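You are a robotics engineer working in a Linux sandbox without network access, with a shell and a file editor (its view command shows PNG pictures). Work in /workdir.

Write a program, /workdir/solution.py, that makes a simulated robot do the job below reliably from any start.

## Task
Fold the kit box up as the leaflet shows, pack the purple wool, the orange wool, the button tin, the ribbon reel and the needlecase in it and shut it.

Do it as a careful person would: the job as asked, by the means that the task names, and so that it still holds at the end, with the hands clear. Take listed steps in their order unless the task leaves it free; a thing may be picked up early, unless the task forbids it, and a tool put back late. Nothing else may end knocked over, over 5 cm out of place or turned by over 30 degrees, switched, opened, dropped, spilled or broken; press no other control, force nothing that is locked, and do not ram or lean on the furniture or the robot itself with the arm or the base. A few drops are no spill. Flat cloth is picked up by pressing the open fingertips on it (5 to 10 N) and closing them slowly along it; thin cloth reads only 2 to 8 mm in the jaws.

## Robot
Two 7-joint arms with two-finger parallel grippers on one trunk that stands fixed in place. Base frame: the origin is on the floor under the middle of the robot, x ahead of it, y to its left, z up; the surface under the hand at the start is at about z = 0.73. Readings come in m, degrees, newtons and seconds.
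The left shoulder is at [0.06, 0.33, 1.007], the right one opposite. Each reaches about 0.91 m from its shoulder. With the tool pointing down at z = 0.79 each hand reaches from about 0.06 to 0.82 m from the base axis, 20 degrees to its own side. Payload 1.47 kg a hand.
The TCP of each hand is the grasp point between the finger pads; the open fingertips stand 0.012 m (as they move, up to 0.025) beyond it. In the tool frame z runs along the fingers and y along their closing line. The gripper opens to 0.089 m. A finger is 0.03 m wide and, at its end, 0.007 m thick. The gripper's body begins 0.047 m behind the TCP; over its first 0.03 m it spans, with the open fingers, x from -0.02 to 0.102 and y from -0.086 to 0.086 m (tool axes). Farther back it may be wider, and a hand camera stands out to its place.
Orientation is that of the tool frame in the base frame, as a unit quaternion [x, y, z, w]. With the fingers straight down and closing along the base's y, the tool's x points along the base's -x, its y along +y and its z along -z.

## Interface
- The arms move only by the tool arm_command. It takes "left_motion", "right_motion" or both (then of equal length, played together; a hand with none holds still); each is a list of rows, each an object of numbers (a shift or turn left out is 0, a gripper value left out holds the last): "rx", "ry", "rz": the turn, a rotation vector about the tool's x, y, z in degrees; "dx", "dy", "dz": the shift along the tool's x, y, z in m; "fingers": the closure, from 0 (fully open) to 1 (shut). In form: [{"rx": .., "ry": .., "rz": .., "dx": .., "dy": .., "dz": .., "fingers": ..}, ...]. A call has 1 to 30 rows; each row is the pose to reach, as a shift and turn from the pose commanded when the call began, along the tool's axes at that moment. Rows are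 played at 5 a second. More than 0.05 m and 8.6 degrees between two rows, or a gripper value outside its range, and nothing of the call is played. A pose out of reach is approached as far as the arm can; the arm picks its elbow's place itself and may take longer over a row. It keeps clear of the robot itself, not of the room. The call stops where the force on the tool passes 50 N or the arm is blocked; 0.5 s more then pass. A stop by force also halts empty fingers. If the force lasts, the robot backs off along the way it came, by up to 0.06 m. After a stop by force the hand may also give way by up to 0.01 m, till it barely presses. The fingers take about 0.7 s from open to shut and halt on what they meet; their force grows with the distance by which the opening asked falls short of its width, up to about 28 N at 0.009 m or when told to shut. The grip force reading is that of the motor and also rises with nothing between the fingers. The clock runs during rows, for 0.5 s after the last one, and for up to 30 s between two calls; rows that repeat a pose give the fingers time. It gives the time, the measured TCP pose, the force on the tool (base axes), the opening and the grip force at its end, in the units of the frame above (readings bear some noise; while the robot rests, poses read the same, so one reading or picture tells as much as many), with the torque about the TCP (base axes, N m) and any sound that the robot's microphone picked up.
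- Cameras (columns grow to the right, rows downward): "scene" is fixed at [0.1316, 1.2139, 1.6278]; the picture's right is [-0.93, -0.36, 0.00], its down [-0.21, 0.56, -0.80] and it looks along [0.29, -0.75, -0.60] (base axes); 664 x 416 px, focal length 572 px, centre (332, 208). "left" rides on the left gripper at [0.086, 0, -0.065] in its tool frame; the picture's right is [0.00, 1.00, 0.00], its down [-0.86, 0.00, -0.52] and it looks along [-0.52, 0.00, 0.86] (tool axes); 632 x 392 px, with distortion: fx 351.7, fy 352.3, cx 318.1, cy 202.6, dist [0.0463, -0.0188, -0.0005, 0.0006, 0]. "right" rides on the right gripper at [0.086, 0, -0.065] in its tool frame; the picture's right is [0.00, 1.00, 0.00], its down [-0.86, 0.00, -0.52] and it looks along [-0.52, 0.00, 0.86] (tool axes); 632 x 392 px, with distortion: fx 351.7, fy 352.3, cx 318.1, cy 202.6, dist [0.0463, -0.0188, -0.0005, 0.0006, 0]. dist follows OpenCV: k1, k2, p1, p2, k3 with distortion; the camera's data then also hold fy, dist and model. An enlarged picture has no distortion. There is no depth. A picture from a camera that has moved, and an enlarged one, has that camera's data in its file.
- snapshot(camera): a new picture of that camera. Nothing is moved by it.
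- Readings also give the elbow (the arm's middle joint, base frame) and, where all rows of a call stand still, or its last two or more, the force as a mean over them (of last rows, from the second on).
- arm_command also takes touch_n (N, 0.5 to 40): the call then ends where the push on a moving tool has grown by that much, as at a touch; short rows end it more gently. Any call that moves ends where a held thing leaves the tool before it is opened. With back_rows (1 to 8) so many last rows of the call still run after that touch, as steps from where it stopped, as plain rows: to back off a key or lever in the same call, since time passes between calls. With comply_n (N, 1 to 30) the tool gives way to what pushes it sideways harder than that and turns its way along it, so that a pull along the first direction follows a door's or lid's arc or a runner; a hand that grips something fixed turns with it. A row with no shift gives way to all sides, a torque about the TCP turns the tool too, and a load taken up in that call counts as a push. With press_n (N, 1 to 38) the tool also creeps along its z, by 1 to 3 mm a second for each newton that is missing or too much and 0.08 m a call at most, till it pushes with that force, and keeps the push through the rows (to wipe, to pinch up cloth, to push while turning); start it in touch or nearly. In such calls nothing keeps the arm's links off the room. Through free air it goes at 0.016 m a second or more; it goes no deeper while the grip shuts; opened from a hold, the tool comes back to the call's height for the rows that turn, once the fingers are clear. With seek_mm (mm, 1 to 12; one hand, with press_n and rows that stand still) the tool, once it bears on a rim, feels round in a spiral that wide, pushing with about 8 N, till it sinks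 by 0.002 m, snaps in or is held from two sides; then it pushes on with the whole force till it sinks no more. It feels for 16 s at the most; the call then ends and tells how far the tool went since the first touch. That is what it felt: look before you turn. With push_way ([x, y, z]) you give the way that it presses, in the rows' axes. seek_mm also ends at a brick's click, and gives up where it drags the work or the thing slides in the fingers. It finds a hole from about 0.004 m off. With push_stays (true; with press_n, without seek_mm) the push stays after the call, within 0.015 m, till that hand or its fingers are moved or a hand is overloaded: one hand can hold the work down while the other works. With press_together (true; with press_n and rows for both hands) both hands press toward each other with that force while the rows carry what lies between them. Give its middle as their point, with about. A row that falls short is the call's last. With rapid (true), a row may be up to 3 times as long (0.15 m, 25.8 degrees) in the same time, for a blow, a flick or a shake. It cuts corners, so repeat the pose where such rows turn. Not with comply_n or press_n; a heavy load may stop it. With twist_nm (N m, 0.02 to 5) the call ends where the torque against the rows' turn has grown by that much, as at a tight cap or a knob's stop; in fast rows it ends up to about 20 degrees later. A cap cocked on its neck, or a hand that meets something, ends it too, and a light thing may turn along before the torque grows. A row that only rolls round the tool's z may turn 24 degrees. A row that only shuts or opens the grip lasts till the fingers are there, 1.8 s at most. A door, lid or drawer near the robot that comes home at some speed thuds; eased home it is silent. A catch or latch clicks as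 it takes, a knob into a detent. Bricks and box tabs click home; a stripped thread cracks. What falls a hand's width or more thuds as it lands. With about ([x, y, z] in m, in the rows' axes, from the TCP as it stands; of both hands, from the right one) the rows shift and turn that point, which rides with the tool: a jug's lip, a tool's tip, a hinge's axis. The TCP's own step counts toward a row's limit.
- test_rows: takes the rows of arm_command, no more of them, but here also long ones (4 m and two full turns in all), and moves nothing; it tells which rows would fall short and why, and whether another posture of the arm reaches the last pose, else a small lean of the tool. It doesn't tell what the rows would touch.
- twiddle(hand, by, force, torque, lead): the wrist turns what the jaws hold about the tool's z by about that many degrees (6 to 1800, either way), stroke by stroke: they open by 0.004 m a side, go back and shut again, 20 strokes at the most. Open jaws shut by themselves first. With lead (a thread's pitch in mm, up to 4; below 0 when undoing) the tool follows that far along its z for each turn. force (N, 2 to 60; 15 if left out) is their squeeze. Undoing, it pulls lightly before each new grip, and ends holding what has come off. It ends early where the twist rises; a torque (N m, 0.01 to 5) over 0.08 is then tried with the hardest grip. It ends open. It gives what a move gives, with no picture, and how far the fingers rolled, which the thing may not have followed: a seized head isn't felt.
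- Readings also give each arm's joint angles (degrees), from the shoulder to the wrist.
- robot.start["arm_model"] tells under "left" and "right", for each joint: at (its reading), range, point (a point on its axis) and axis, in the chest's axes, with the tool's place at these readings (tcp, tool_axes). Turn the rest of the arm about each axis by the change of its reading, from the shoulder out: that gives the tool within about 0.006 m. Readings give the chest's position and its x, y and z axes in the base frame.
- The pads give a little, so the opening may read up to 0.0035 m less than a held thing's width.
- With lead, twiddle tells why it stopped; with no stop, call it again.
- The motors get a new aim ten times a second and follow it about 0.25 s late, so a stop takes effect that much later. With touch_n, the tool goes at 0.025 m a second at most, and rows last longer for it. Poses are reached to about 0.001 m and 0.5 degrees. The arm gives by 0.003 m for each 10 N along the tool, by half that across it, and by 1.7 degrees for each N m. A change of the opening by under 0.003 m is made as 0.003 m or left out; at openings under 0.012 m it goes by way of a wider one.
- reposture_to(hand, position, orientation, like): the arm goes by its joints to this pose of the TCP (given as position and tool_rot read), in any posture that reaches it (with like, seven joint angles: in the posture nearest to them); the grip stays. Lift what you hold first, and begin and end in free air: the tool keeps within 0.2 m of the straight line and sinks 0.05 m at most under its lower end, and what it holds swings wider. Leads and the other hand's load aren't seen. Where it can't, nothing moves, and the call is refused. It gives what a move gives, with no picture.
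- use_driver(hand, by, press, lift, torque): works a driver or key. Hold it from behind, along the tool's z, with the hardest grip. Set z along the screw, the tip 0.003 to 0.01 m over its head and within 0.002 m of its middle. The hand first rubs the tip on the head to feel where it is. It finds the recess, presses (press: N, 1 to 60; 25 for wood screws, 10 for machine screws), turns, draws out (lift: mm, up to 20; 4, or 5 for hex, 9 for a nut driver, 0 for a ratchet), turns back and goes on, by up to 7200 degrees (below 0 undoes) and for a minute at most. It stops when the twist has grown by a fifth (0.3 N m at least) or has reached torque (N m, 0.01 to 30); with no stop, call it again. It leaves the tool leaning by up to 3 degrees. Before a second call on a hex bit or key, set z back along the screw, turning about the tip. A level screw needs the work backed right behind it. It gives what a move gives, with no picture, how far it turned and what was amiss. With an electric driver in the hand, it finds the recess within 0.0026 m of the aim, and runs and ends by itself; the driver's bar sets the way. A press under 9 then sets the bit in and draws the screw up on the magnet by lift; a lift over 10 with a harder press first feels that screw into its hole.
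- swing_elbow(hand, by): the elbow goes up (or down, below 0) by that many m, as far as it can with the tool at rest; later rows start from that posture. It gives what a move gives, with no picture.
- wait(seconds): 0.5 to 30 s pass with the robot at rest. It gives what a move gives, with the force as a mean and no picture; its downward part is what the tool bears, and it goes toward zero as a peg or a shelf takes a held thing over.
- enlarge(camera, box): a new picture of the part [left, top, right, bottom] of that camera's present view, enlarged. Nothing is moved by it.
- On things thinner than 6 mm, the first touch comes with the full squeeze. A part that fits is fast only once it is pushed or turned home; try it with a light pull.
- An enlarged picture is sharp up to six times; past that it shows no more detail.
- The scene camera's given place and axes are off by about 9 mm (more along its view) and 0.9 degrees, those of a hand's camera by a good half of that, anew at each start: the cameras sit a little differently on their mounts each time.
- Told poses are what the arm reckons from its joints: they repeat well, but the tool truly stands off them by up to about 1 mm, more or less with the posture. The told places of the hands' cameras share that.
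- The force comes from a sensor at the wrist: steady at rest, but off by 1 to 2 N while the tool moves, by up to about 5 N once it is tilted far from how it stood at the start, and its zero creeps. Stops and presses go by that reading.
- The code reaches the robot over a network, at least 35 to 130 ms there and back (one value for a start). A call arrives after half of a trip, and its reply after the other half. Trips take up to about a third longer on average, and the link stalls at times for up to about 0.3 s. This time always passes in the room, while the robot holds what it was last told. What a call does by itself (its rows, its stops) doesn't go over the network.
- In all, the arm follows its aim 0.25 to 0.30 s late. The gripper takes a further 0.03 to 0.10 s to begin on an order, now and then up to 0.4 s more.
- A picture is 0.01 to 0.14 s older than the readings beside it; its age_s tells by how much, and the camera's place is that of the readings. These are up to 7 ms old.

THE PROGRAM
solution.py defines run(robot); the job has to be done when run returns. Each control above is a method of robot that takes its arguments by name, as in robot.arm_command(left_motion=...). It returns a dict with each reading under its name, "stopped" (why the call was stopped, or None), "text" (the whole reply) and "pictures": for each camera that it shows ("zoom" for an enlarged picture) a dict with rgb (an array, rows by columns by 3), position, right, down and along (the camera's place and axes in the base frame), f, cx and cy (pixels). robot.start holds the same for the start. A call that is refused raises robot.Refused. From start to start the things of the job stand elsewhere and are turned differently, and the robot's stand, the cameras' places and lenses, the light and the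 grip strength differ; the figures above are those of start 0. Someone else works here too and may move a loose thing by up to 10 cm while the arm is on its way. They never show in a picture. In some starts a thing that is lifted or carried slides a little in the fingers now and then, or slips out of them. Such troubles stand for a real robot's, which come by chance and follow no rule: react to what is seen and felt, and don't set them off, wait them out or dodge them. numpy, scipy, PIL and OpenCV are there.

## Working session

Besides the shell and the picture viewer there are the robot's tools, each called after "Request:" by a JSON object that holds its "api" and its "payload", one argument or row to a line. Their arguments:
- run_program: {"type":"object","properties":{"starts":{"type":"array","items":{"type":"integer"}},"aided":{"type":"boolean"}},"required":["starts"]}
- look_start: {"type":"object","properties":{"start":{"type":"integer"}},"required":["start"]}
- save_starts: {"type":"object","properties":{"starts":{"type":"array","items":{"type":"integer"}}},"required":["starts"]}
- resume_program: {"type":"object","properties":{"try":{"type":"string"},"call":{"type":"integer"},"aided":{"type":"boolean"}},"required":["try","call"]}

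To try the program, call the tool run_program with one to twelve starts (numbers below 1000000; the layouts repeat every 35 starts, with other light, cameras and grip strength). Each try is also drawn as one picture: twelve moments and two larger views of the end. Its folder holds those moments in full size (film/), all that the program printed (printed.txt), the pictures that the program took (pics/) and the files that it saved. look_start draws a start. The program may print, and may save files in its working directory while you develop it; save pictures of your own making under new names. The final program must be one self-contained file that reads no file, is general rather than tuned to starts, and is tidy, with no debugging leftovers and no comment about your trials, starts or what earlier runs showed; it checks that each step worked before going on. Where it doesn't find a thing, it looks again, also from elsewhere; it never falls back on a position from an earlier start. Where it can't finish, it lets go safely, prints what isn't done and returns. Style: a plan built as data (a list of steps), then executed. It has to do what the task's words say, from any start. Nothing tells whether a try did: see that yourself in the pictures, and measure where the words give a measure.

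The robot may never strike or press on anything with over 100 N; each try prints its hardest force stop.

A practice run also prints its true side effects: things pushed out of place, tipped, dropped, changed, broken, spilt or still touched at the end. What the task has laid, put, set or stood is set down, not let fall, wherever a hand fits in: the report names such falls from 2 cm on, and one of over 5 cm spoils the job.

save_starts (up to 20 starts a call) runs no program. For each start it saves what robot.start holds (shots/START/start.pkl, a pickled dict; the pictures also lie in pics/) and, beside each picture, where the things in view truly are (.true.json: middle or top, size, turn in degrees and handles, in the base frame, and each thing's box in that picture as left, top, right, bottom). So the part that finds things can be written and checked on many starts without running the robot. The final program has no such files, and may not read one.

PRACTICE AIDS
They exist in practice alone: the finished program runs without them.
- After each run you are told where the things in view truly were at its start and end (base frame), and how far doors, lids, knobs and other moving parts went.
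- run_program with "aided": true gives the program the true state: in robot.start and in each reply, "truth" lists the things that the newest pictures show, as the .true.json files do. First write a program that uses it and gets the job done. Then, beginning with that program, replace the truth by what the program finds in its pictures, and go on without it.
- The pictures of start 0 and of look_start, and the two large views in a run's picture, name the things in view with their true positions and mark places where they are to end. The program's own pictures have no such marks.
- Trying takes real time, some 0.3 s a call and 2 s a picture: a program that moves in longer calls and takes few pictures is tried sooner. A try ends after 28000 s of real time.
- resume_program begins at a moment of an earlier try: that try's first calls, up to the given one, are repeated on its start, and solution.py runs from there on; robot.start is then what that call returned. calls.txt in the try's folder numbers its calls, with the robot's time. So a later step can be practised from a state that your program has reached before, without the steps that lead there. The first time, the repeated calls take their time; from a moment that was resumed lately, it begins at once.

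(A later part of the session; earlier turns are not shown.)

```bash
cd /workdir && cat src/5_fold.py
```

```text
# ---------------------------------------------------------------- folding

BACK_CREASE, FRONT_EDGE = (76.5, CARD / 2), (-79, 0)
SPRUNG = {'back': 52, 'lid': 50, 'flap': 45}


class Crease:
    """Poses in the plane square to a crease: so far out from it and so far up."""

    def __init__(self, box, name, width, camera, opening):
        self.box, self.width, self.camera, self.opening = box, width, camera, opening
        self.root, self.outward = (vec(*pair, 0) for pair in PANELS[name][1:3])

    def pad(self, out, up, opening=None, lean=0.0, side=1):
        """Puts the pad of the outer finger there, or with side -1 that of the inner one."""
        opening = opening or self.opening
        return pose(self.box, self.root + self.outward * out + UP * up, tool(self.camera, *self.outward[:2] * lean),
                    opening, self.outward * side, (0, opening / 2))

    def behind(self, angle, lean=0.0):
        """The outer pad on the back of the panel as it stands at that angle."""
        out = 0.75 * self.width
        return self.pad(out * cos(angle) + 1.5 * sin(angle), 1.5 + out * sin(angle) - 1.5 * cos(angle), lean=lean)


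def lift_edge(job, hand, crease, way):
    """Presses a finger's pad on the edge of a flat panel and lifts it along a way of (out, up, lean)."""
    arms, edge, outward = job.arms, crease.width, crease.box.rot.apply(crease.outward)
    arms.travel(hand, crease.pad(edge + 7, 7, lean=3))
    through = crease.pad(edge + 7, -5, lean=3)
    if not arms.go(hand, through, step=3, touch=2):
        raise Trouble('the table is not where it should be')
    table = arms.aim[hand].position[2] - through.position[2] - 5
    # The arm gives upward when it pulls toward its shoulder, and downward when it pushes away from it.
    level = table - 2.0 - 0.9 * cos(bearing(outward) - bearing(through.position - SHOULDER[hand]))
    arms.go(hand, *(crease.pad(edge + out, up, lean=3) for out, up in (
        (6, table + 0.3), (-1, table + 0.3), (-1, table + 0.3), (-1.5, level))), step=4)
    for _ in range(4):
        arms.press(hand, -outward, 11, 6)
        felt = (arms.measured(hand).position - crease.pad(edge - 3, level, lean=3).position) @ outward
        arms.aim[hand], force = crease.pad(edge - 5 + felt, level, lean=3), arms.force(hand)
        if force @ outward > 8 and force[2] < 4:
            break
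        level += 0.25 * max(force[2] - 2, 0)
        arms.go(hand, crease.pad(edge - 5 + felt, level, lean=3))
    arms.go(hand, *(crease.pad(out + felt, level + up, lean=lean) for out, up, lean in way), step=10)


def arc(crease):
    """The way of a stiff panel's edge, closing in a little to keep the finger pressing on it."""
    closing = 1.5 + 1.5 * crease.outward[0]
    radii = {angle: crease.width - 5 - closing * min(angle / 20, 1) for angle in (2, 4.5, 8, 12, 16, *range(20, 66, 5))}
    return [(radius * cos(angle), radius * sin(angle), min(3 + angle, 10)) for angle, radius in radii.items()]


def bend_over(job, hand, crease, angle, lean=0.0, force=None):
    """Bends a lifted panel over so far that it springs back to where it belongs."""
    arms = job.arms
    arms.go(hand, *(crease.behind(a, lean) for a in np.linspace(90, angle, 9)), step=7, dwell=1)
    if force:
        arms.press(hand, crease.box.rot.apply(DOWN - 0.3 * crease.outward), force, 26)
    arms.go(hand, *(crease.behind(a, lean) for a in np.linspace(angle, 80, 6)[1:]),
            crease.pad(20, 45, lean=lean), crease.pad(20, 85, lean=lean), dwell=1)
    arms.sync(hand)


def raise_side(job, side):
    crease = Crease(job.box, ('side', side), 48.5, 90, 80)
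    lift_edge(job, 'left', crease, arc(crease))
    bend_over(job, 'left', crease, 160, force=31)
    job.folds.update({('side', side): 90, ('ear', side, 1): -37, ('ear', side, -1): -37})
    require(job, ('side', side), 75)


def turn_ear(job, side, end):
    """Sweeps an ear inward with the shut fingertips, well past square."""
    def tips(*places):
        return [pose(job.box, (side * u, end * (73.3 + beyond), height), tool(0, side * lean, 30 * end), 0,
                     (0, -end, 0), (0, 7)) for u, beyond, lean, height in places]

    arms, hand = job.arms, other(job.hold.hand)
    arms.travel(hand, *tips((165, 26, 8, 14)))
    arms.go(hand, *tips((135, 38, 8, 14), (100, 42, 8, 14), (77, 34, 8, 14)), step=14)
    arms.go(hand, *tips((58, 15, 2, 14), (53, -3, -3, 14), (53, -28, -8, 14), (62, -37, -8, 14)), step=12, dwell=16)
    arms.go(hand, *tips((50, -25, -8, 14), (50, -3, -3, 14), (50, 22, 0, 14), (50, 22, 0, 85)), step=20)
    job.folds['ear', side, end] = 86
    require(job, ('ear', side, end), 20)


def crease_front(job):
    """Raises the front wall and creases its upper half over the ears."""
    crease = Crease(job.box, 'front', 102, 0, 80)

    def behind(angle, opening=30):
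        return crease.pad(2 * cos(angle) - 38 * sin(angle) - 2, 52 + 38 * cos(angle) + 2 * sin(angle), opening, 12)

    lift_edge(job, 'right', crease, [
        (97, 1.5, 8), (97, 3, 14), (97, 4.5, 21), (96.7, 7, 29), (96.5, 10, 37), (95, 18, 45), (90, 28, 45),
        (80, 36, 45), (68, 44, 45), (55, 53, 45), (42, 63, 40), (30, 73, 30)])
    job.arms.go('right', crease.pad(16, 84, 50, 15), behind(0, 35), step=8, dwell=1)
    job.arms.go('right', *map(behind, (15, 30, 45, 60, 75)), dwell=3)
    job.arms.go('right', *map(behind, (60, 45, 30, 15)), crease.pad(20, 92, 30, 12), crease.pad(60, 105, 30, 20), step=12)
    job.folds.update(front=48, top=29, inner=2)
    job.arms.rise('right', 170)
    require(job, 'front', 30)


def lock_front(job):
    """Rolls the inner wall down with one finger while the other backs the front wall, and clicks its tabs home."""
    arms, crease = job.arms, Crease(job.box, 'front', 102, 0, 50)

    def rolled(angle, lean, opening=None, radius=36):
        out, up = 3 * cos(angle) - radius * sin(angle) - 4, 52 + radius * cos(angle) + 3 * sin(angle)
        return crease.pad(out, up, opening or (1.5 - out) / cos(lean), lean, -1)

    def astride(v, height, opening):
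        return pose(job.box, (0, v, height), tool(0), opening)

    arms.travel('right', crease.pad(80, 62, 50, 45, -1), 170)
    arms.go('right', crease.pad(50, 76, 50, 45, -1), crease.pad(20, 86, 50, 45, -1), rolled(20, 45, 50, 38),
            rolled(45, 45, 55, 38), rolled(70, 42, 58, 38), step=12, dwell=1)
    for angle, lean in ((90, 33), (110, 24), (130, 16), (150, 8), (165, 3)):
        arms.go('right', rolled(angle, lean), step=6, turn=4, dwell=1)
    arms.go('right', astride(-64, 20, 30), astride(-63.5, 3, 31), step=4, dwell=2)
    for place in ((-65, 3, 22), (-67, 4, 0), (-70, 7, 0), (-73, 10, 0), (-72.5, 5, 12)):
        arms.go('right', astride(*place), step=3, dwell=3)
    arms.go('right', astride(-72.5, 12, 30), astride(-73, 65, 30), astride(-73, 62, 0), dwell=2)
    arms.go('right', astride(-73, 56, 0), step=3)
    arms.press('right', DOWN, 22, 12)
    arms.sync('right')
    arms.rise('right', 130)
    if arms.clicks < 2:
        raise Trouble('the tabs have not clicked home')
    job.folds.update({name: 90 for name in ('front', 'top', 'inner', ('side', 1), ('side', -1), ('ear', 1, -1),
                                            ('ear', -1, -1))})


def tipped(box, start, pivot, angle):
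    """A pose turned about a line along u through the pivot (v, z), so that what lies behind the pivot rises."""
    turn, centre = Rotation.from_rotvec(box.rot.apply((angle, 0, 0)), degrees=True), box.out((0, *pivot))
    return Pose(centre + turn.apply(start.position - centre), turn * start.rot, start.opening)


def raise_back(job):
    """The right hand tilts the tray so that the left one can take the lid by its end and stand the back wall up."""
    arms, box, level, begin = job.arms, job.box, job.arms.aim['right'], job.folds.get('back', 0)
    tilts = np.linspace(max(35 - begin, 0), 0, 8)

    def on_lid(angle, tilt=0, opening=0, v=250):
        flat = pose(box, (0, v, CARD / 2), tool(0, 0, 90), opening)
        return tipped(box, tipped(box, flat, BACK_CREASE, angle), FRONT_EDGE, tilt)

    arms.travel('left', on_lid(begin - 3, tilts[0], 70, 345), 230)
    arms.go('right', *(tipped(box, level, FRONT_EDGE, tilt) for tilt in tilts[::-1]), dwell=2)
    arms.go('left', on_lid(begin - 3, tilts[0], 70), dwell=1)
    arms.go('left', on_lid(begin - 3, tilts[0]), dwell=2)
    if not 1 < arms.opening('left') < 6:
        arms.go('left', on_lid(begin, tilts[0], 70), on_lid(begin, tilts[0], 70, 345))
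        arms.go('right', *(tipped(box, level, FRONT_EDGE, tilt) for tilt in tilts), dwell=1)
        raise Trouble('the lid is not in the grip')
    arms.move(left=[on_lid(35 - tilt, tilt) for tilt in tilts],
              right=[tipped(box, level, FRONT_EDGE, tilt) for tilt in tilts], dwell=1)
    arms.go('left', *map(on_lid, range(40, 96, 5)), dwell=2)
    arms.go('left', *map(on_lid, range(90, 34, -5)), *[on_lid(35, 0, 70)] * 3, on_lid(35, 0, 70, 345), dwell=1)
    job.folds['back'] = 35
    require(job, 'back', 15)


def lay_lid_back(job):
    """Presses the sprung lid down on the table, where its wings and flap can be creased."""
    def on_lid(angle):
        return pose(job.box, (0, 76.5 + 150 * cos(angle) - CARD * sin(angle), CARD + 150 * sin(angle)),
                    tool(90, 0, 25), 0, DOWN, (15, 6))

    job.arms.travel('left', on_lid(50), 200)
    job.arms.go('left', *map(on_lid, range(45, -1, -5)), dwell=20)
    job.arms.go('left', *map(on_lid, range(5, 41, 5)))
    job.folds['back'] = 10
    require(job, 'back', -10, 25)


def fold_wing(job, side):
    crease = Crease(job.box, ('wing', side), 41, 90, 80)
    lift_edge(job, 'left', crease, arc(crease))
    bend_over(job, 'left', crease, 184)
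    job.folds['wing', side] = 90
    require(job, ('wing', side), 78)


def fold_flap(job):
    crease = Crease(job.box, 'flap', 40.3, 0, 80)
    lift_edge(job, 'left', crease, arc(crease))
    bend_over(job, 'left', Crease(job.box, 'flap', 40.3, 0, 30), 118, lean=15)
    job.folds['flap'] = 54
    require(job, 'flap', 30)


def stand_lid_up(job):
    """Takes the lid by a wing and stands it up again; it springs back half way."""
    def on_wing(angle, opening, back=0):
        rot = tool(-90, 0, 50 - angle)
        point = vec(92, 76.5 + 125 * cos(angle) - 20 * sin(angle), 1.5 + 125 * sin(angle) + 20 * cos(angle))
        return pose(job.box, point - rot.apply(UP * back), rot, opening)

    arms = job.arms
    arms.travel('left', on_wing(0, 36, 150))
    arms.go('left', on_wing(0, 36))
    arms.go('left', on_wing(0, 0), dwell=1)
    if not 1 < arms.opening('left') < 6:
        raise Trouble('the wing is not in the grip')
    arms.go('left', *(on_wing(angle, 0) for angle in (*range(6, 91, 6), 94)), dwell=14)
    arms.go('left', *(on_wing(angle, 0) for angle in range(86, 49, -6)), dwell=1)
    arms.go('left', on_wing(50, 30), on_wing(50, 30), on_wing(50, 30, 120), dwell=1)
    job.folds['back'] = 39
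    require(job, 'back', 22)


def shut(job):
    """The left hand pushes the lid over and holds it while the right one tucks its flap in behind the front wall."""
    arms = job.arms
    look_at_box(job)
    box = job.box

    def behind_lid(back, lid, out, lean, opening=0):
        angle = back + lid
        point = (0, 76.5 + 49.1 * cos(back) + out * cos(angle) + 1.5 * sin(angle),
                 1.5 + 49.1 * sin(back) + out * sin(angle) - 1.5 * cos(angle))
        touching = 7 if angle + lean < 180 else 0 if opening else -7
        return pose(box, point, tool(0, 0, lean), opening, (0, -1, 0), (0, opening / 2 + touching))

    def astride(ajar, opening=80, back=0):
        lean = ajar + np.degrees(np.arcsin((11.7 * cos(ajar) - 2 * sin(ajar)) / opening))
        return pose(box, (0, 78.5 + back, 40.4 - min(back / 3, 10)), tool(0, 0, lean), opening, (0, 1, 0), (0, opening / 2))

    def in_front(v, height, lean):
        return pose(box, (0, v, height), tool(-90, 0, -lean), 0, (0, 1, 0), (15, 7))

    def on_flap(ajar, flap, deeper, lean):
        angle = flap - ajar
        return in_front(76.5 - 143.1 * cos(ajar) - 26 * cos(angle) - 1.5 * sin(angle) + deeper,
                        50.6 + 143.1 * sin(ajar) - 26 * sin(angle) + 1.5 * cos(angle), lean)

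    if job.folds.get('lid', 0) > 20:
        way = [astride(37, 86, back) for back in (170, 110, 80, 50, 25, 0)]
    else:
        way = [pose(box, (0, v, height), tool(0, 0, 50)) for v, height in ((320, 70), (300, 45))]
        way += [behind_lid(back, 0, 120, 50) for back in range(20, 91, 10)]
        way += [behind_lid(90, *at) for at in ((10, 100, 50), (22, 85, 48), (35, 80, 45), (48, 80, 36))]
    arms.travel('left', way[0], 230)
    pin(job, 'right', pose(box, (0, -77.5, 52), tool(-90, 0, -20), 0, (0, 1, 0), (9, 0)), 18)
    arms.go('left', *way[1:], step=20, dwell=1)
    if not way[-1].opening:
        arms.go('left', *(behind_lid(90, *at) for at in ((48, 80, 32, 30), (52, 80, 30, 60), (58, 80, 27, 86))),
                dwell=1)
    arms.go('left', astride(30, 86), astride(30), step=6, turn=3, dwell=1)
    job.folds.update(SPRUNG)
    unpin(job, 'right')
    arms.go('right', raised(arms.aim['right'], 3), in_front(-112, 62, 20), in_front(-112, 125, 12), on_flap(30, 35, 0, 8))
    arms.move(left=[astride(24)], right=[on_flap(24, 45, 0, 8)], step=6, dwell=1)
    arms.go('right', *(on_flap(24, *at) for at in ((60, 0, 8), (75, 1, 6), (90, 3, 4), (105, 5, 2), (114, 7, 1))),
            step=3, dwell=1)
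    arms.move(left=[astride(ajar) for ajar in (20, 16, 12)],
              right=[on_flap(ajar, 90 + ajar, 7, 1) for ajar in (20, 16, 12)], step=2, dwell=1)
    arms.go('right', in_front(-80, 60, 1), in_front(-110, 90, 10), step=8)
    arms.go('left', astride(6), astride(-1), step=4, turn=1.5, dwell=10)
    arms.go('left', astride(4), astride(10, 88), step=4, turn=2, dwell=1)
    arms.rise('left', 130)
    arms.travel('left', PARKED['left'])
    if not is_shut(job):
        job.folds.update(SPRUNG)
        raise Trouble('the lid has not stayed shut')


def is_shut(job):
    """Whether the lid lies level in a new picture, with the table showing behind the box as it does in front."""
    job.folds.update(back=90, lid=90, flap=90)
    with suppress(Trouble):
        shot = look_at_box(job)
        behind, in_front = (warmth_at(shot, job.box.out((0, v, 0))) for v in (165, -125))
        return behind < in_front + 0.11 and likeliest_fold(shot, job.box, job.folds, 'lid') >= 80
    return False


# ---------------------------------------------------------------- the plan

Step = namedtuple('Step', 'what hold action arguments', defaults=[()])
SIDES = (('right', 1), ('left', -1))
PLAN = [
    Step('find the flat box', None, find_blank),
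    Step('measure the blank where it lies', None, calibrate, [FIRST_VIEWS]),
    Step('make room for folding', None, make_room),
    Step('lay the blank square', None, square_blank),
    Step('measure the blank at the work place', None, calibrate, [FULL_VIEWS]),
    *(Step(f'raise the {name} side', BASE_BY_RIGHT, raise_side, [side]) for name, side in SIDES),
    *(Step(f'turn in the {name} front ear', BASE_BY_LEFT, turn_ear, [side, -1]) for name, side in SIDES),
    Step('raise the front wall', BASE_BY_LEFT, crease_front),
    Step('roll the front wall over and lock it', BASE_BY_LEFT, lock_front),
    *(Step(f'turn in the {name} back ear', FRONT_WALL, turn_ear, [side, 1]) for name, side in SIDES),
    Step('raise the back wall', FRONT_WALL, raise_back),
    Step('lay the lid back', FRONT_WALL, lay_lid_back),
    *(Step(f'fold the {name} wing', LID, fold_wing, [side]) for name, side in SIDES),
    Step('fold the flap', LID, fold_flap),
    Step('stand the lid up again', TRAY, stand_lid_up),
    *(Step(f'pack the {name}', None, pack, [name]) for name in THINGS),
    Step('see that all is packed', None, check_contents),
    Step('shut the lid', None, shut),
]
ATTEMPTS = 4


def let_go(job):
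    """Sets down what is carried and brings both hands up clear of the box, the steadying one last."""
    arms = job.arms
    if job.carried:
        with suppress(Trouble):
            put_back(job)
        job.carried = None
    for hand in HANDS if job.hold and job.hold.hand == 'right' else HANDS[::-1]:
        with suppress(Trouble):
            if job.hold and hand == job.hold.hand:
                take_hold(job, None)
            arms.sync(hand)
            arms.fingers(hand, min(max(arms.aim[hand].opening, arms.opening(hand) + 10), WIDEST))
            arms.rise(hand, 200)


def carry_out(job, step):
    for _ in range(ATTEMPTS):
        try:
            take_hold(job, step.hold)
            step.action(job, *step.arguments)
            return True
        except Trouble as trouble:
            print(f'{step.what}: {trouble}')
            let_go(job)
    return False


def run(robot):
    job = Job(robot)
    for number, step in enumerate(PLAN):
        if not carry_out(job, step):
            print('Not done:', '; '.join(step.what for step in PLAN[number:]))
            return
    job.arms.travel('right', PARKED['right'])
    print('The box is folded, packed and shut.')
```

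```bash
cd /workdir && cat src/3_arms.py src/4_job.py
```

```text
# ---------------------------------------------------------------- moving

Pose = namedtuple('Pose', 'position rot opening')
ROOM = Frame(0, 0, 0)
DOWN = -UP
WIDEST = 88.5
EASY_STRETCH = 630


def tool(camera, lean_u=0.0, lean_v=0.0):
    """The tool pointing down, with its camera on the side of that bearing and its top leaning toward +u and +v."""
    return Rotation.from_rotvec([-lean_v, lean_u, 0], degrees=True) * spin(camera) * Rotation.from_quat([1, 0, 0, 0])


def reaching(camera, lean):
    """The tool pointing down and out along the camera's bearing."""
    return tool(camera, -lean * cos(camera), -lean * sin(camera))


def pose(frame, point, rot, opening=0.0, way=UP, out=(0, 0)):
    """Brings the fingertips to a point: their middle, or the place that lies by out (tool x, y) toward way."""
    offset = np.sign(np.round(rot.inv().apply(vec(*way))[:2], 3)) * out
    beyond = np.sqrt(55 ** 2 - (opening / 2 - 9) ** 2) - 30
    return Pose(frame.out(point - rot.apply([*offset, beyond])), frame.rot * rot, opening)


def view(frame, spot, rot, distance, opening=WIDEST):
    """Puts the hand's camera that far from a spot, with the spot a little above the middle of its picture."""
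    eye = distance * vec(-sin(25), 0, cos(25)) + (86, 0, -65)
    return Pose(frame.out(vec(*spot, 0) - rot.apply(eye)), frame.rot * rot, opening)


def raised(start, height):
    return start._replace(position=start.position + UP * height)


def turn_between(first, second):
    return np.degrees((first.inv() * second).magnitude())


def stretch(hand, target):
    """How far the arm has to reach out to its wrist."""
    along = target.rot.apply(UP)
    wrist = target.position - 247 * along - SHOULDER[hand]
    return np.hypot(np.linalg.norm(np.cross(wrist, along)) - 76, wrist @ along)


def aloft(hand, start, height):
    """The pose raised to at least that height over the table, and drawn in if the arm would be stretched there."""
    target = raised(start, max(0.0, TABLE + height - start.position[2]))
    inward = (SHOULDER[hand] - target.position) * (1, 1, 0)
    inward *= 1.2 * max(0.0, stretch(hand, target) - EASY_STRETCH) / np.linalg.norm(inward)
    return target._replace(position=target.position + inward)


class Arms:
    """Moves the hands through poses given in the room, and keeps the newest readings."""

    def __init__(self, robot):
        self.robot, self.reply, self.aim, self.clicks = robot, robot.start, {}, 0
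        self.mounts = {hand: np.zeros(6) for hand in HANDS}
        for hand in HANDS:
            self.aim[hand] = self.measured(hand)._replace(opening=min(self.opening(hand), WIDEST))

    def call(self, control, **arguments):
        try:
            return getattr(self.robot, control)(**arguments)
        except self.robot.Refused as refusal:
            raise Trouble(f'the robot refused: {refusal}') from refusal

    def measured(self, hand):
        return Pose(vec(*self.reply[hand + '_position']) * 1000, Rotation.from_quat(self.reply[hand + '_tool_rot']),
                    self.opening(hand))

    def opening(self, hand):
        return self.reply[hand + '_opening'] * 1000

    def force(self, hand):
        return vec(*self.reply.get(hand + '_mean force', self.reply[hand + '_contact_force']))

    def sync(self, hand):
        """Takes the measured pose for the commanded one, as it is in free air and after a stop."""
        self.aim[hand] = self.measured(hand)._replace(opening=self.aim[hand].opening)

    def look(self, hand):
        return Shot(self.call('snapshot', camera=hand)['pictures'][hand], self.mounts[hand])

    def row(self, hand, target):
        start = self.aim[hand]
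        shift = start.rot.inv().apply(target.position - start.position) / 1000
        turn = (start.rot.inv() * target.rot).as_rotvec(degrees=True)
        closure = max(0.0, 1 - (target.opening + 0.4) / 88.9) if target.opening > 0 else 1.0
        return dict(zip(('dx', 'dy', 'dz', 'rx', 'ry', 'rz', 'fingers'), map(float, (*shift, *turn, closure))))

    def play(self, paths, **options):
        """Plays one pose a row.  Gives whether the move ended at a touch."""
        done, total = 0, min(map(len, paths.values()))
        while done < total:
            self.reply = self.call('arm_command', **options, **{
                hand + '_motion': [self.row(hand, target) for target in path[done:done + 30]]
                for hand, path in paths.items()})
            stopped = self.reply['stopped']
            self.clicks += ''.join(re.findall('heard.*', self.reply['text'])).count('click')
            played = re.search(r'row (\d+)', stopped or '')
            done = min(done + (int(played.group(1)) if played else 30), total)
            for hand, path in paths.items():
                self.aim[hand] = path[done - 1]
                if stopped or 'out of reach' in self.reply['text']:
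                    self.sync(hand)
            if 'out of reach' in self.reply['text']:
                raise Trouble('a pose is out of reach')
            if stopped and 'left the tool' in stopped:
                self.move(**{hand: [path[done - 1]] for hand, path in paths.items()})
            elif stopped and 'touch_n' in options:
                return True
            elif stopped:
                raise Trouble(stopped)
        return False

    def move(self, step=30.0, turn=8.0, dwell=0, touch=None, **routes):
        """Takes the named hands through their lists of poses together, in rows of at most step and turn."""
        paths = {hand: [self.aim[hand]] for hand in routes}
        for targets in zip(*routes.values()):
            legs = [(paths[hand], paths[hand][-1], target) for hand, target in zip(routes, targets)]
            count = max(int(np.ceil(need - 1e-6)) for _, a, b in legs for need in (
                1, np.linalg.norm(b.position - a.position) / step, turn_between(a.rot, b.rot) / turn,
                abs(b.opening - a.opening) / 30))
            for path, a, b in legs:
                path += [Pose(a.position + (b.position - a.position) * share,
                              a.rot * Rotation.from_rotvec((a.rot.inv() * b.rot).as_rotvec() * share),
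                              a.opening + (b.opening - a.opening) * share)
                         for share in np.linspace(0, 1, count + 1)[1:]]
        return self.play({hand: path[1:] + path[-1:] * dwell for hand, path in paths.items()},
                         **({'touch_n': touch} if touch else {}))

    def go(self, hand, *route, **manner):
        return self.move(**manner, **{hand: route})

    def fingers(self, hand, opening, dwell=2):
        self.go(hand, self.aim[hand]._replace(opening=opening), dwell=dwell)

    def press(self, hand, way, force, rows, **options):
        """Creeps along a way in the room till the hand pushes with that force.  The aim does not follow the creep."""
        push_way = self.aim[hand].rot.inv().apply(way / np.linalg.norm(way))
        self.play({hand: [self.aim[hand]] * rows}, press_n=force, push_way=push_way.tolist(), **options)

    def rise(self, hand, height):
        """Goes up till the TCP is at least that far over the table."""
        if self.aim[hand].position[2] < TABLE + height - 1:
            self.go(hand, aloft(hand, self.aim[hand], height), step=45, dwell=1)
            self.sync(hand)

    def swing(self, hand, target, height):
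        """Goes high over a pose by the joints, ending with the elbow up.  Where no way is found, it only rises."""
        heading = bearing(target.position - SHOULDER[hand]) * (1 if hand == 'right' else -1)
        self.rise(hand, height)
        for end in (aloft(hand, target, height), aloft(hand, target, height + 80)):
            with suppress(Trouble):
                self.reply = self.call('reposture_to', hand=hand, position=(end.position / 1000).tolist(),
                                       orientation=end.rot.as_quat().tolist(), like=[heading, 20, 0, 85, 0, 60, 0])
                break
        self.sync(hand)

    def travel(self, hand, target, height=130.0):
        """Goes to a pose by way of free air, at least that far over the table."""
        if turn_between(self.aim[hand].rot, target.rot) > 50:
            self.swing(hand, target, max(height, 230.0))
        self.rise(hand, height)
        self.go(hand, raised(target, max(0.0, TABLE + height - target.position[2])), target, step=45)


# ---------------------------------------------------------------- keeping track

WORK = Frame(480, 168, -4)
PARKED = {'left': pose(ROOM, (380, 420, 260), tool(0), WIDEST), 'right': pose(ROOM, (420, -200, 260), tool(0), WIDEST)}

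# The hand that steadies the box: where it presses and how hard (None: it grips), and how the other one looks on.
Hold = namedtuple('Hold', 'hand spot rot force watch')
BASE_BY_RIGHT = Hold('right', (0, -50), tool(-90, 0, -25), 35, ((0, 30), 90))
BASE_BY_LEFT = Hold('left', (0, 50), tool(90, 0, 25), 30, ((0, -50), -90))
FRONT_WALL = Hold('right', (0, -73), tool(0), None, ((0, 90), 90))
LID = Hold('right', (0, 160), tool(-90, 0, -30), 35, ((0, 200), 90))
TRAY = Hold('right', (-35, -15), tool(-90, 0, -30), 25, ((0, 110), 90))
FROM_THE_FRONT = ((0, 10), -90)


class Job:
    """The arms, and what is known of the box and the things."""

    def __init__(self, robot):
        self.arms, self.box, self.hold, self.carried = Arms(robot), None, None, None
        self.folds, self.things = {}, {}


def other(hand):
    return 'left' if hand == 'right' else 'right'


def free_hand(job):
    """The hand that can look at the box, with the spot to look at and its camera's bearing."""
    return (other(job.hold.hand), *job.hold.watch) if job.hold else ('right', *FROM_THE_FRONT)


def clearance(job):
    """A height at which a hand passes over the box."""
    return 130 if job.folds.get('back', 0) < 10 else 230


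def recognise(job, shot):
    """Takes the box's place from a picture, seeking it also round about.  Gives whether it was seen."""
    guesses = (job.box, search(shot, job.box, job.folds, 140, range(-45, 46, 3)))
    box, folds, agreeing, visible = max((fit([shot], guess, job.folds, dict.fromkeys(job.folds, 4.0))
                                         for guess in guesses), key=lambda result: result[2])
    if agreeing < max(250, 0.3 * visible):
        return False
    job.box, job.folds = box, folds
    return True


def look_at_box(job):
    """Measures the box's place, from one side after another till a picture agrees.  Gives that picture."""
    hand, spot, camera = free_hand(job)
    for swing, distance in ((0, 330), (-50 if camera > 0 else 50, 380), (0, 450)):
        job.arms.travel(hand, view(job.box, spot, tool(camera + swing), distance), clearance(job))
        shot = job.arms.look(hand)
        if recognise(job, shot):
            return shot
    raise Trouble('the box is not to be seen')


def require(job, crease, least, most=180):
    """Checks in a new picture that a crease has stayed bent by an angle within these bounds."""
    shot = look_at_box(job)
    angle = likeliest_fold(shot, job.box, job.folds, crease)
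    if not least <= angle <= most:
        job.folds[crease] = angle
        raise Trouble(f'the crease stands at {angle:.0f} degrees')


def pin(job, hand, contact, force):
    """Sets the shut fingertips down on the box and leaves them pressing."""
    job.arms.travel(hand, raised(contact, 7))
    job.arms.go(hand, contact, step=2)
    job.arms.press(hand, DOWN, force, 9, push_stays=True, comply_n=1)
    job.arms.sync(hand)
    if job.arms.force(hand)[2] < force / 2:
        raise Trouble('the box is not held down')


def unpin(job, hand):
    job.arms.sync(hand)
    job.arms.press(hand, DOWN, 1, 6, comply_n=1)
    job.arms.sync(hand)


def take_hold(job, hold):
    """Steadies the box in the given way, or leaves it free."""
    arms = job.arms
    if job.hold is hold:
        return
    if job.hold:
        hand, force, job.hold = job.hold.hand, job.hold.force, None
        if force:
            unpin(job, hand)
        else:
            arms.fingers(hand, 30)
        arms.rise(hand, 130)
    if hold:
        spot, camera = hold.watch
        arms.travel(other(hold.hand), view(job.box, spot, tool(camera), 330), clearance(job))
        if hold.force:
            pin(job, hold.hand, pose(job.box, (*hold.spot, CARD), hold.rot, 0, DOWN, (15, 6)), hold.force)
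        else:
            arms.travel(hold.hand, pose(job.box, (*hold.spot, 22), hold.rot, 30))
            arms.go(hold.hand, pose(job.box, (*hold.spot, 22), hold.rot), dwell=2)
        job.hold, expected = hold, job.box
        if not hold.force and not 7 < arms.opening(hold.hand) < 13:
            raise Trouble('the front wall is not in the grip')
        look_at_box(job)
        if not job.box.near(expected, 15, 6):
            raise Trouble('the box has moved')


# ---------------------------------------------------------------- the things

TABLE_VIEWS = [view(ROOM, spot, reaching(camera, 25), distance) for spot, camera, distance in (
    ((630, -80), 80, 500), ((560, -120), 0, 520), ((520, 120), 45, 480), ((400, -100), 45, 480))]
SLOTS = {'purple wool': (-46, -26), 'orange wool': (9, -26), 'button tin': (21, 38), 'ribbon reel': (-42, 37),
         'needlecase': (56, -18.5)}
Grasp = namedtuple('Grasp', 'camera lean width')


def survey(job, names):
    """Finds the named things, from one view after another.  Gives the pictures."""
    shots, missing = [], set(names)
    for target in TABLE_VIEWS:
        job.arms.travel('right', target, clearance(job))
        shots.append(job.arms.look('right'))
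        for name in list(missing):
            place = find_thing(shots[-1], name, (620, -30), 400)
            if place:
                job.things[name] = place
                missing.remove(name)
        if not missing:
            return shots
    raise Trouble(f'not found: {", ".join(missing)}')


def grip_pose(place, grasp):
    """The fingers round a thing, their lowest corner just over the table.  The grasp goes by the thing's heading."""
    beyond = 0.22 * grasp.lean
    return pose(place, (beyond * cos(grasp.camera), beyond * sin(grasp.camera), 4 + 15 * sin(grasp.lean)),
                reaching(grasp.camera, grasp.lean), grasp.width)


def off_wall(job, points):
    """How far outside the tray's walls the points lie."""
    u, v, _ = job.box.into(points).T
    return np.maximum(abs(u) - 97, abs(v) - 76)


def crowded(job, name, grasp):
    """Whether an open finger would come down on another thing or on a wall of the box."""
    spread = min(grasp.width + 28, WIDEST) / 2 + 5
    fingers = job.things[name].out(spin(grasp.camera).apply(
        [(x, y, 0) for x in (-15, 0, 15) for y in (-spread, spread)]))
    neighbours = np.vstack([footprint(each, place) for each, place in job.things.items() if each != name])
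    return np.linalg.norm(fingers[:, None] - neighbours, axis=2).min() < 9 or (abs(off_wall(job, fingers)) < 12).any()


def choose_grasp(job, name):
    """The plainest grasp that is in reach and has room: upright and across the thing, if that can be."""
    place, (length, width) = job.things[name], THINGS[name][:2]
    outward = bearing(place.origin - SHOULDER['right']) - place.yaw
    if length == width:
        ways = [(abs(askew) / 10, outward + askew, width) for askew in range(-75, 91, 15)]
    else:
        ways = [(abs(askew), askew, width) for askew in range(-30, 31, 10)] + [(length - 25, 90, length)]
    options = []
    for cost, camera, span in ways:
        for lean in (0, 15, 25, 35, 45, 55):
            usual = outward if lean else -10 - place.yaw
            grasp = Grasp(usual + wrap(camera - usual, 180), lean, span)
            strain = max(0.0, stretch('right', raised(grip_pose(place, grasp), 30)) - EASY_STRETCH + 8)
            options.append((cost + lean + 8 * strain + 100 * crowded(job, name, grasp), grasp))
    return min(options)[1]


def approach(job, name):
    """Brings the right hand close before a thing, measures where it lies now and gives the grasp for it."""
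    for _ in range(4):
        before, grasp = job.things[name], choose_grasp(job, name)
        target = grip_pose(before, grasp)
        job.arms.travel('right', Pose(target.position - target.rot.apply(UP * 110), target.rot, WIDEST), 100)
        place = find_thing(job.arms.look('right'), name, before.origin, 150)
        if not place:
            survey(job, [name])
            continue
        job.things[name] = Frame(*place.origin[:2], before.yaw + wrap(place.yaw - before.yaw, 180))
        if job.things[name].near(before, 25, 15):
            return grasp
    raise Trouble(f'the {name} is not to be seen')


def check_grip(job):
    name, grasp = job.carried
    if not grasp.width - 6 < job.arms.opening('right') < grasp.width + 9:
        raise Trouble(f'the {name} is not in the grip')


def pick_up(job, name, grasp):
    arms, opened = job.arms, grip_pose(job.things[name], grasp)._replace(opening=min(grasp.width + 28, WIDEST))
    arms.go('right', raised(opened, 55), step=45)
    if arms.go('right', opened, step=5, touch=4):
        raise Trouble(f'the fingers met something beside the {name}')
    arms.fingers('right', grasp.width - 10)
    job.carried = name, grasp
    check_grip(job)
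    carry(job, raised(opened, 26), step=9)


def carry(job, *route, step=25):
    for target in route:
        job.arms.go('right', target._replace(opening=job.arms.aim['right'].opening), step=step)
        check_grip(job)


def set_down(job, target, spread):
    """Lowers the held thing till it bears, and lets go."""
    arms = job.arms
    touched = arms.go('right', raised(target, -6)._replace(opening=arms.aim['right'].opening), step=4, touch=3)
    if not touched or arms.aim['right'].position[2] > target.position[2] + 22:
        raise Trouble(f'the {job.carried[0]} found no rest')
    arms.fingers('right', min(arms.opening('right') + spread, WIDEST))
    job.carried = None
    arms.rise('right', 130)


def put_back(job):
    """Returns a thing that is still in the fingers to where it was taken from."""
    arms, (name, grasp) = job.arms, job.carried
    target = grip_pose(job.things[name], grasp)._replace(opening=arms.aim['right'].opening)
    arms.sync('right')
    if arms.opening('right') > target.opening + 3:
        if np.linalg.norm((arms.aim['right'].position - target.position)[:2]) > 5:
            arms.travel('right', raised(target, 26), 90)
        set_down(job, target, 20)


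def in_the_way(job, points, margin=0):
    """For each point, whether a thing that lay there would be met by the box or by the hands at work on it."""
    def within(frame, half, front):
        u, v, _ = frame.into(points).T
        return (np.abs(u) < half + margin) & (front - margin < v) & (v < 360 + margin)

    if job.folds:
        zones = [(job.box, 180, -170)]
    else:
        zones = [(WORK, 235, -170), (WORK, 150, -250)]
        zones += [(frame, *zone) for frame in slide(job.box, WORK) for zone in ((195, -190), (150, -230))]
    return np.any([within(*zone) for zone in zones], 0)


def put_aside(job, name, shots):
    """Moves a thing to the nearest spot that the pictures show bare and that is out of the way and in easy reach."""
    grasp = approach(job, name)
    place, spots = job.things[name], grid((480, -120), 240, 10, 0).reshape(-1, 3)
    distance = np.linalg.norm((spots - SHOULDER['right'])[:, :2], axis=1)
    free = np.any([bare_table(shot, spots, 42) for shot in shots], 0) & ~in_the_way(job, spots, 10)
    free &= (300 + 4 * grasp.lean < distance) & (distance < 680)
    for neighbour in set(job.things) - {name}:
        free &= np.linalg.norm(spots - job.things[neighbour].origin, axis=1) > 85
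    if not free.any():
        raise Trouble(f'there is no room to put the {name} aside')
    spot = min(spots[free], key=lambda spot: np.linalg.norm(spot - place.origin))
    swing = bearing(spot - SHOULDER['right']) - bearing(place.origin - SHOULDER['right'])
    goal = Frame(*spot[:2], place.yaw + swing)
    pick_up(job, name, grasp)
    target = grip_pose(goal, grasp)
    if job.folds and off_wall(job, np.linspace(place.origin, goal.origin)).min() < 30:
        carry(job, raised(job.arms.aim['right'], 40), raised(target, 66))
    carry(job, raised(target, 26))
    set_down(job, target, 20)
    job.things[name] = Frame(*spot[:2], goal.yaw if THINGS[name][0] > THINGS[name][1] else 0)


def make_room(job):
    job.arms.travel('left', PARKED['left'])
    for _ in range(len(THINGS) + 2):
        shots = survey(job, THINGS)
        obstacles = [name for name, place in job.things.items() if in_the_way(job, place.origin[None])[0]]
        if not obstacles:
            return
        put_aside(job, min(obstacles, key=lambda name: job.things[name].origin[1]), shots)
    raise Trouble('things still lie in the way')


def packed(job, name, shot):
    """Whether a picture shows a thing in the box, clear of the strips that the lid's wings and flap will need."""
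    place = find_thing(shot, name, job.box.origin, 150, CARD)
    if not place:
        return False
    job.things[name] = place
    u, v, _ = job.box.into(footprint(name, place)).T
    return abs(u).max() < 88 and -64 < v.min() and v.max() < 74


def pack(job, name):
    def over_box(spot, height):
        return pose(job.box, (*spot, 4 + height), tool(-90), grasp.width)

    job.arms.travel('left', PARKED['left'], clearance(job))
    if packed(job, name, look_at_box(job)):
        return
    grasp = approach(job, name)
    if packed(job, name, job.arms.look('right')):
        return
    if grasp.lean or grasp.width != THINGS[name][1]:
        put_aside(job, name, survey(job, [name]))
        grasp = approach(job, name)
    pick_up(job, name, grasp)
    u, v, _ = job.box.into(job.things[name].origin)
    if v > -135:
        carry(job, raised(job.arms.aim['right'], 40), over_box(np.clip((u, v), -150, 150), 66))
    else:
        carry(job, over_box((SLOTS[name][0], -135), 26), over_box((SLOTS[name][0], -135), 64))
    carry(job, over_box(SLOTS[name], 64))
    set_down(job, over_box(SLOTS[name], CARD), 6)
    job.things[name] = Frame(*job.box.out((*SLOTS[name], 0))[:2], job.box.yaw + 90)
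    if not packed(job, name, look_at_box(job)):
        raise Trouble(f'the {name} does not lie well in the box')


def check_contents(job):
    shot = look_at_box(job)
    for name in [name for name in THINGS if not packed(job, name, shot)]:
        pack(job, name)


# ---------------------------------------------------------------- the flat blank

# Each notch: its tip, and the outward normals of its two edges.
NOTCHES = {'right': ((-93.3, -133.2), ((0, -1), (-1, 0))), 'left': ((99.6, 129.2), ((0, 1), (0.743, -0.669)))}
# Each view: the v of the spot looked at, the camera's bearing and the lean.
FIRST_VIEWS = {'left': ((150, 0, 25), (-20, 0, 25), (64, -90, 15), (64, 90, 0))}
FULL_VIEWS = {'right': ((-50, -94, 0), (-100, 0, 25), (20, 80, 30)),
              'left': ((64, -90, 20), (190, 0, 25), (-60, 0, 25), (30, 86, 0))}


def find_blank(job):
    job.arms.travel('right', PARKED['right'])
    first = job.box.out((0, 64, 0))[:2] if job.box else (540, 240)
    for spot, camera in ((first, 0), ((600, 280), -60), ((450, 150), 0), ((560, 380), 0)):
        job.arms.travel('left', view(ROOM, spot, reaching(camera, 25), 480))
        shot = job.arms.look('left')
        guess = search(shot, Frame(*spot, 0), {}, 240, range(-180, 180, 4))
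        box, _, agreeing, _ = fit([shot], guess, {})
        if agreeing > 600:
            job.box = box
            return
    raise Trouble('the flat box is not to be seen')


def slide(start, goal):
    """The places by which the blank slides to the goal, turning about its middle."""
    middle, turn = vec(0, 64, 0), wrap(goal.yaw - start.yaw)
    shift = goal.out(middle) - start.out(middle)
    for share in np.linspace(0, 1, int(max(np.linalg.norm(shift) / 10, abs(turn) / 3)) + 2):
        yaw = start.yaw + turn * share
        yield Frame(*(start.out(middle) + shift * min(1.0, 1.5 * share) - spin(yaw).apply(middle))[:2], yaw)


def peg(frame, notch, rot, lean, slack):
    """The leaning, shut fingertips on the table in a notch of the blank, that far from both its edges."""
    apex, normals = notch
    along, across = (frame.rot.inv().apply(rot.apply(axis))[:2] for axis in ((1, 0, 0), (0, 1, 0)))
    corners = np.array([along / cos(lean) * run + across * side for side in (-7, 7)
                        for run in (CARD * cos(lean) / sin(lean), -CARD * sin(lean) / cos(lean))])
    point = np.linalg.solve(normals, normals @ apex + slack - (corners @ normals.T).min(0))
    return pose(ROOM, frame.out((*point, 0)) - ROOM.origin, rot, 0, DOWN, (15, 0))


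def cage(hand, frames, notch):
    """The poses by which a fingertip enters a notch and goes with it, pressing lightly and leaning as suits the arm."""
    def way(first, last, lean):
        rots = [reaching(camera, lean) for camera in np.linspace(first, last, len(frames))]
        return [peg(frames[0], notch, rots[0], lean, 8)] + [
            peg(frame, notch, rot, lean, -1.5) for frame, rot in zip(frames, rots)]

    def strain(way):
        stretches = [stretch(hand, target) for target in way]
        return max(0.0, max(stretches) - EASY_STRETCH + 15) + max(0.0, 330 - min(stretches))

    outward = bearing(frames[0].out((*notch[0], 0)) - SHOULDER[hand])
    choices = [(outward, outward, 35), (outward, outward, 48)] if hand == 'right' else [
        (-90, -90, 35), (-60, -75, 35), (-115, -90, 35), (-30, -60, 35), (-140, -90, 35), (0, -45, 35)]
    return min((way(*choice) for choice in choices), key=strain)


def slide_blank(job):
    """Slides the blank to the work place between two fingertips, set into opposite notches of its edge."""
    arms, frames, side, ways = job.arms, list(slide(job.box, WORK)), 1 if wrap(job.box.yaw) > -20 else -1, {}
    for hand, notch in NOTCHES.items():
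        way = cage(hand, frames, [np.multiply(part, (side, 1)) for part in notch])
        arms.travel(hand, raised(way[0], 9), 100)
        arms.go(hand, raised(way[0], -6), step=3, touch=2)
        level = min(arms.aim[hand].position[2] - way[0].position[2], 1.0)
        ways[hand] = [raised(target, level - 1.5) for target in way]
    arms.move(step=8, dwell=1, **ways)
    arms.move(step=20, **{hand: [raised(way[-1], 8), raised(way[-1], 60)] for hand, way in ways.items()})
    job.box = WORK


def square_blank(job):
    for _ in range(4):
        find_blank(job)
        if job.box.near(WORK, 12, 3):
            return
        slide_blank(job)
    raise Trouble('the blank does not lie square')


def calibrate(job, views):
    """Measures the blank from several sides, and with it how the hands' cameras sit on their mounts."""
    shots = []
    for hand in views:
        job.arms.travel(other(hand), PARKED[other(hand)])
        for v, camera, lean in views[hand]:
            job.arms.travel(hand, view(ROOM, job.box.out((0, v, 0))[:2], reaching(camera, lean), 330))
            shots.append(job.arms.look(hand))
    job.box, _, agreeing, visible = fit(shots, job.box, {}, mounts=[job.arms.mounts[hand] for hand in views])
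    if agreeing < 0.6 * visible:
        find_blank(job)
        raise Trouble('the pictures of the blank disagree')
```

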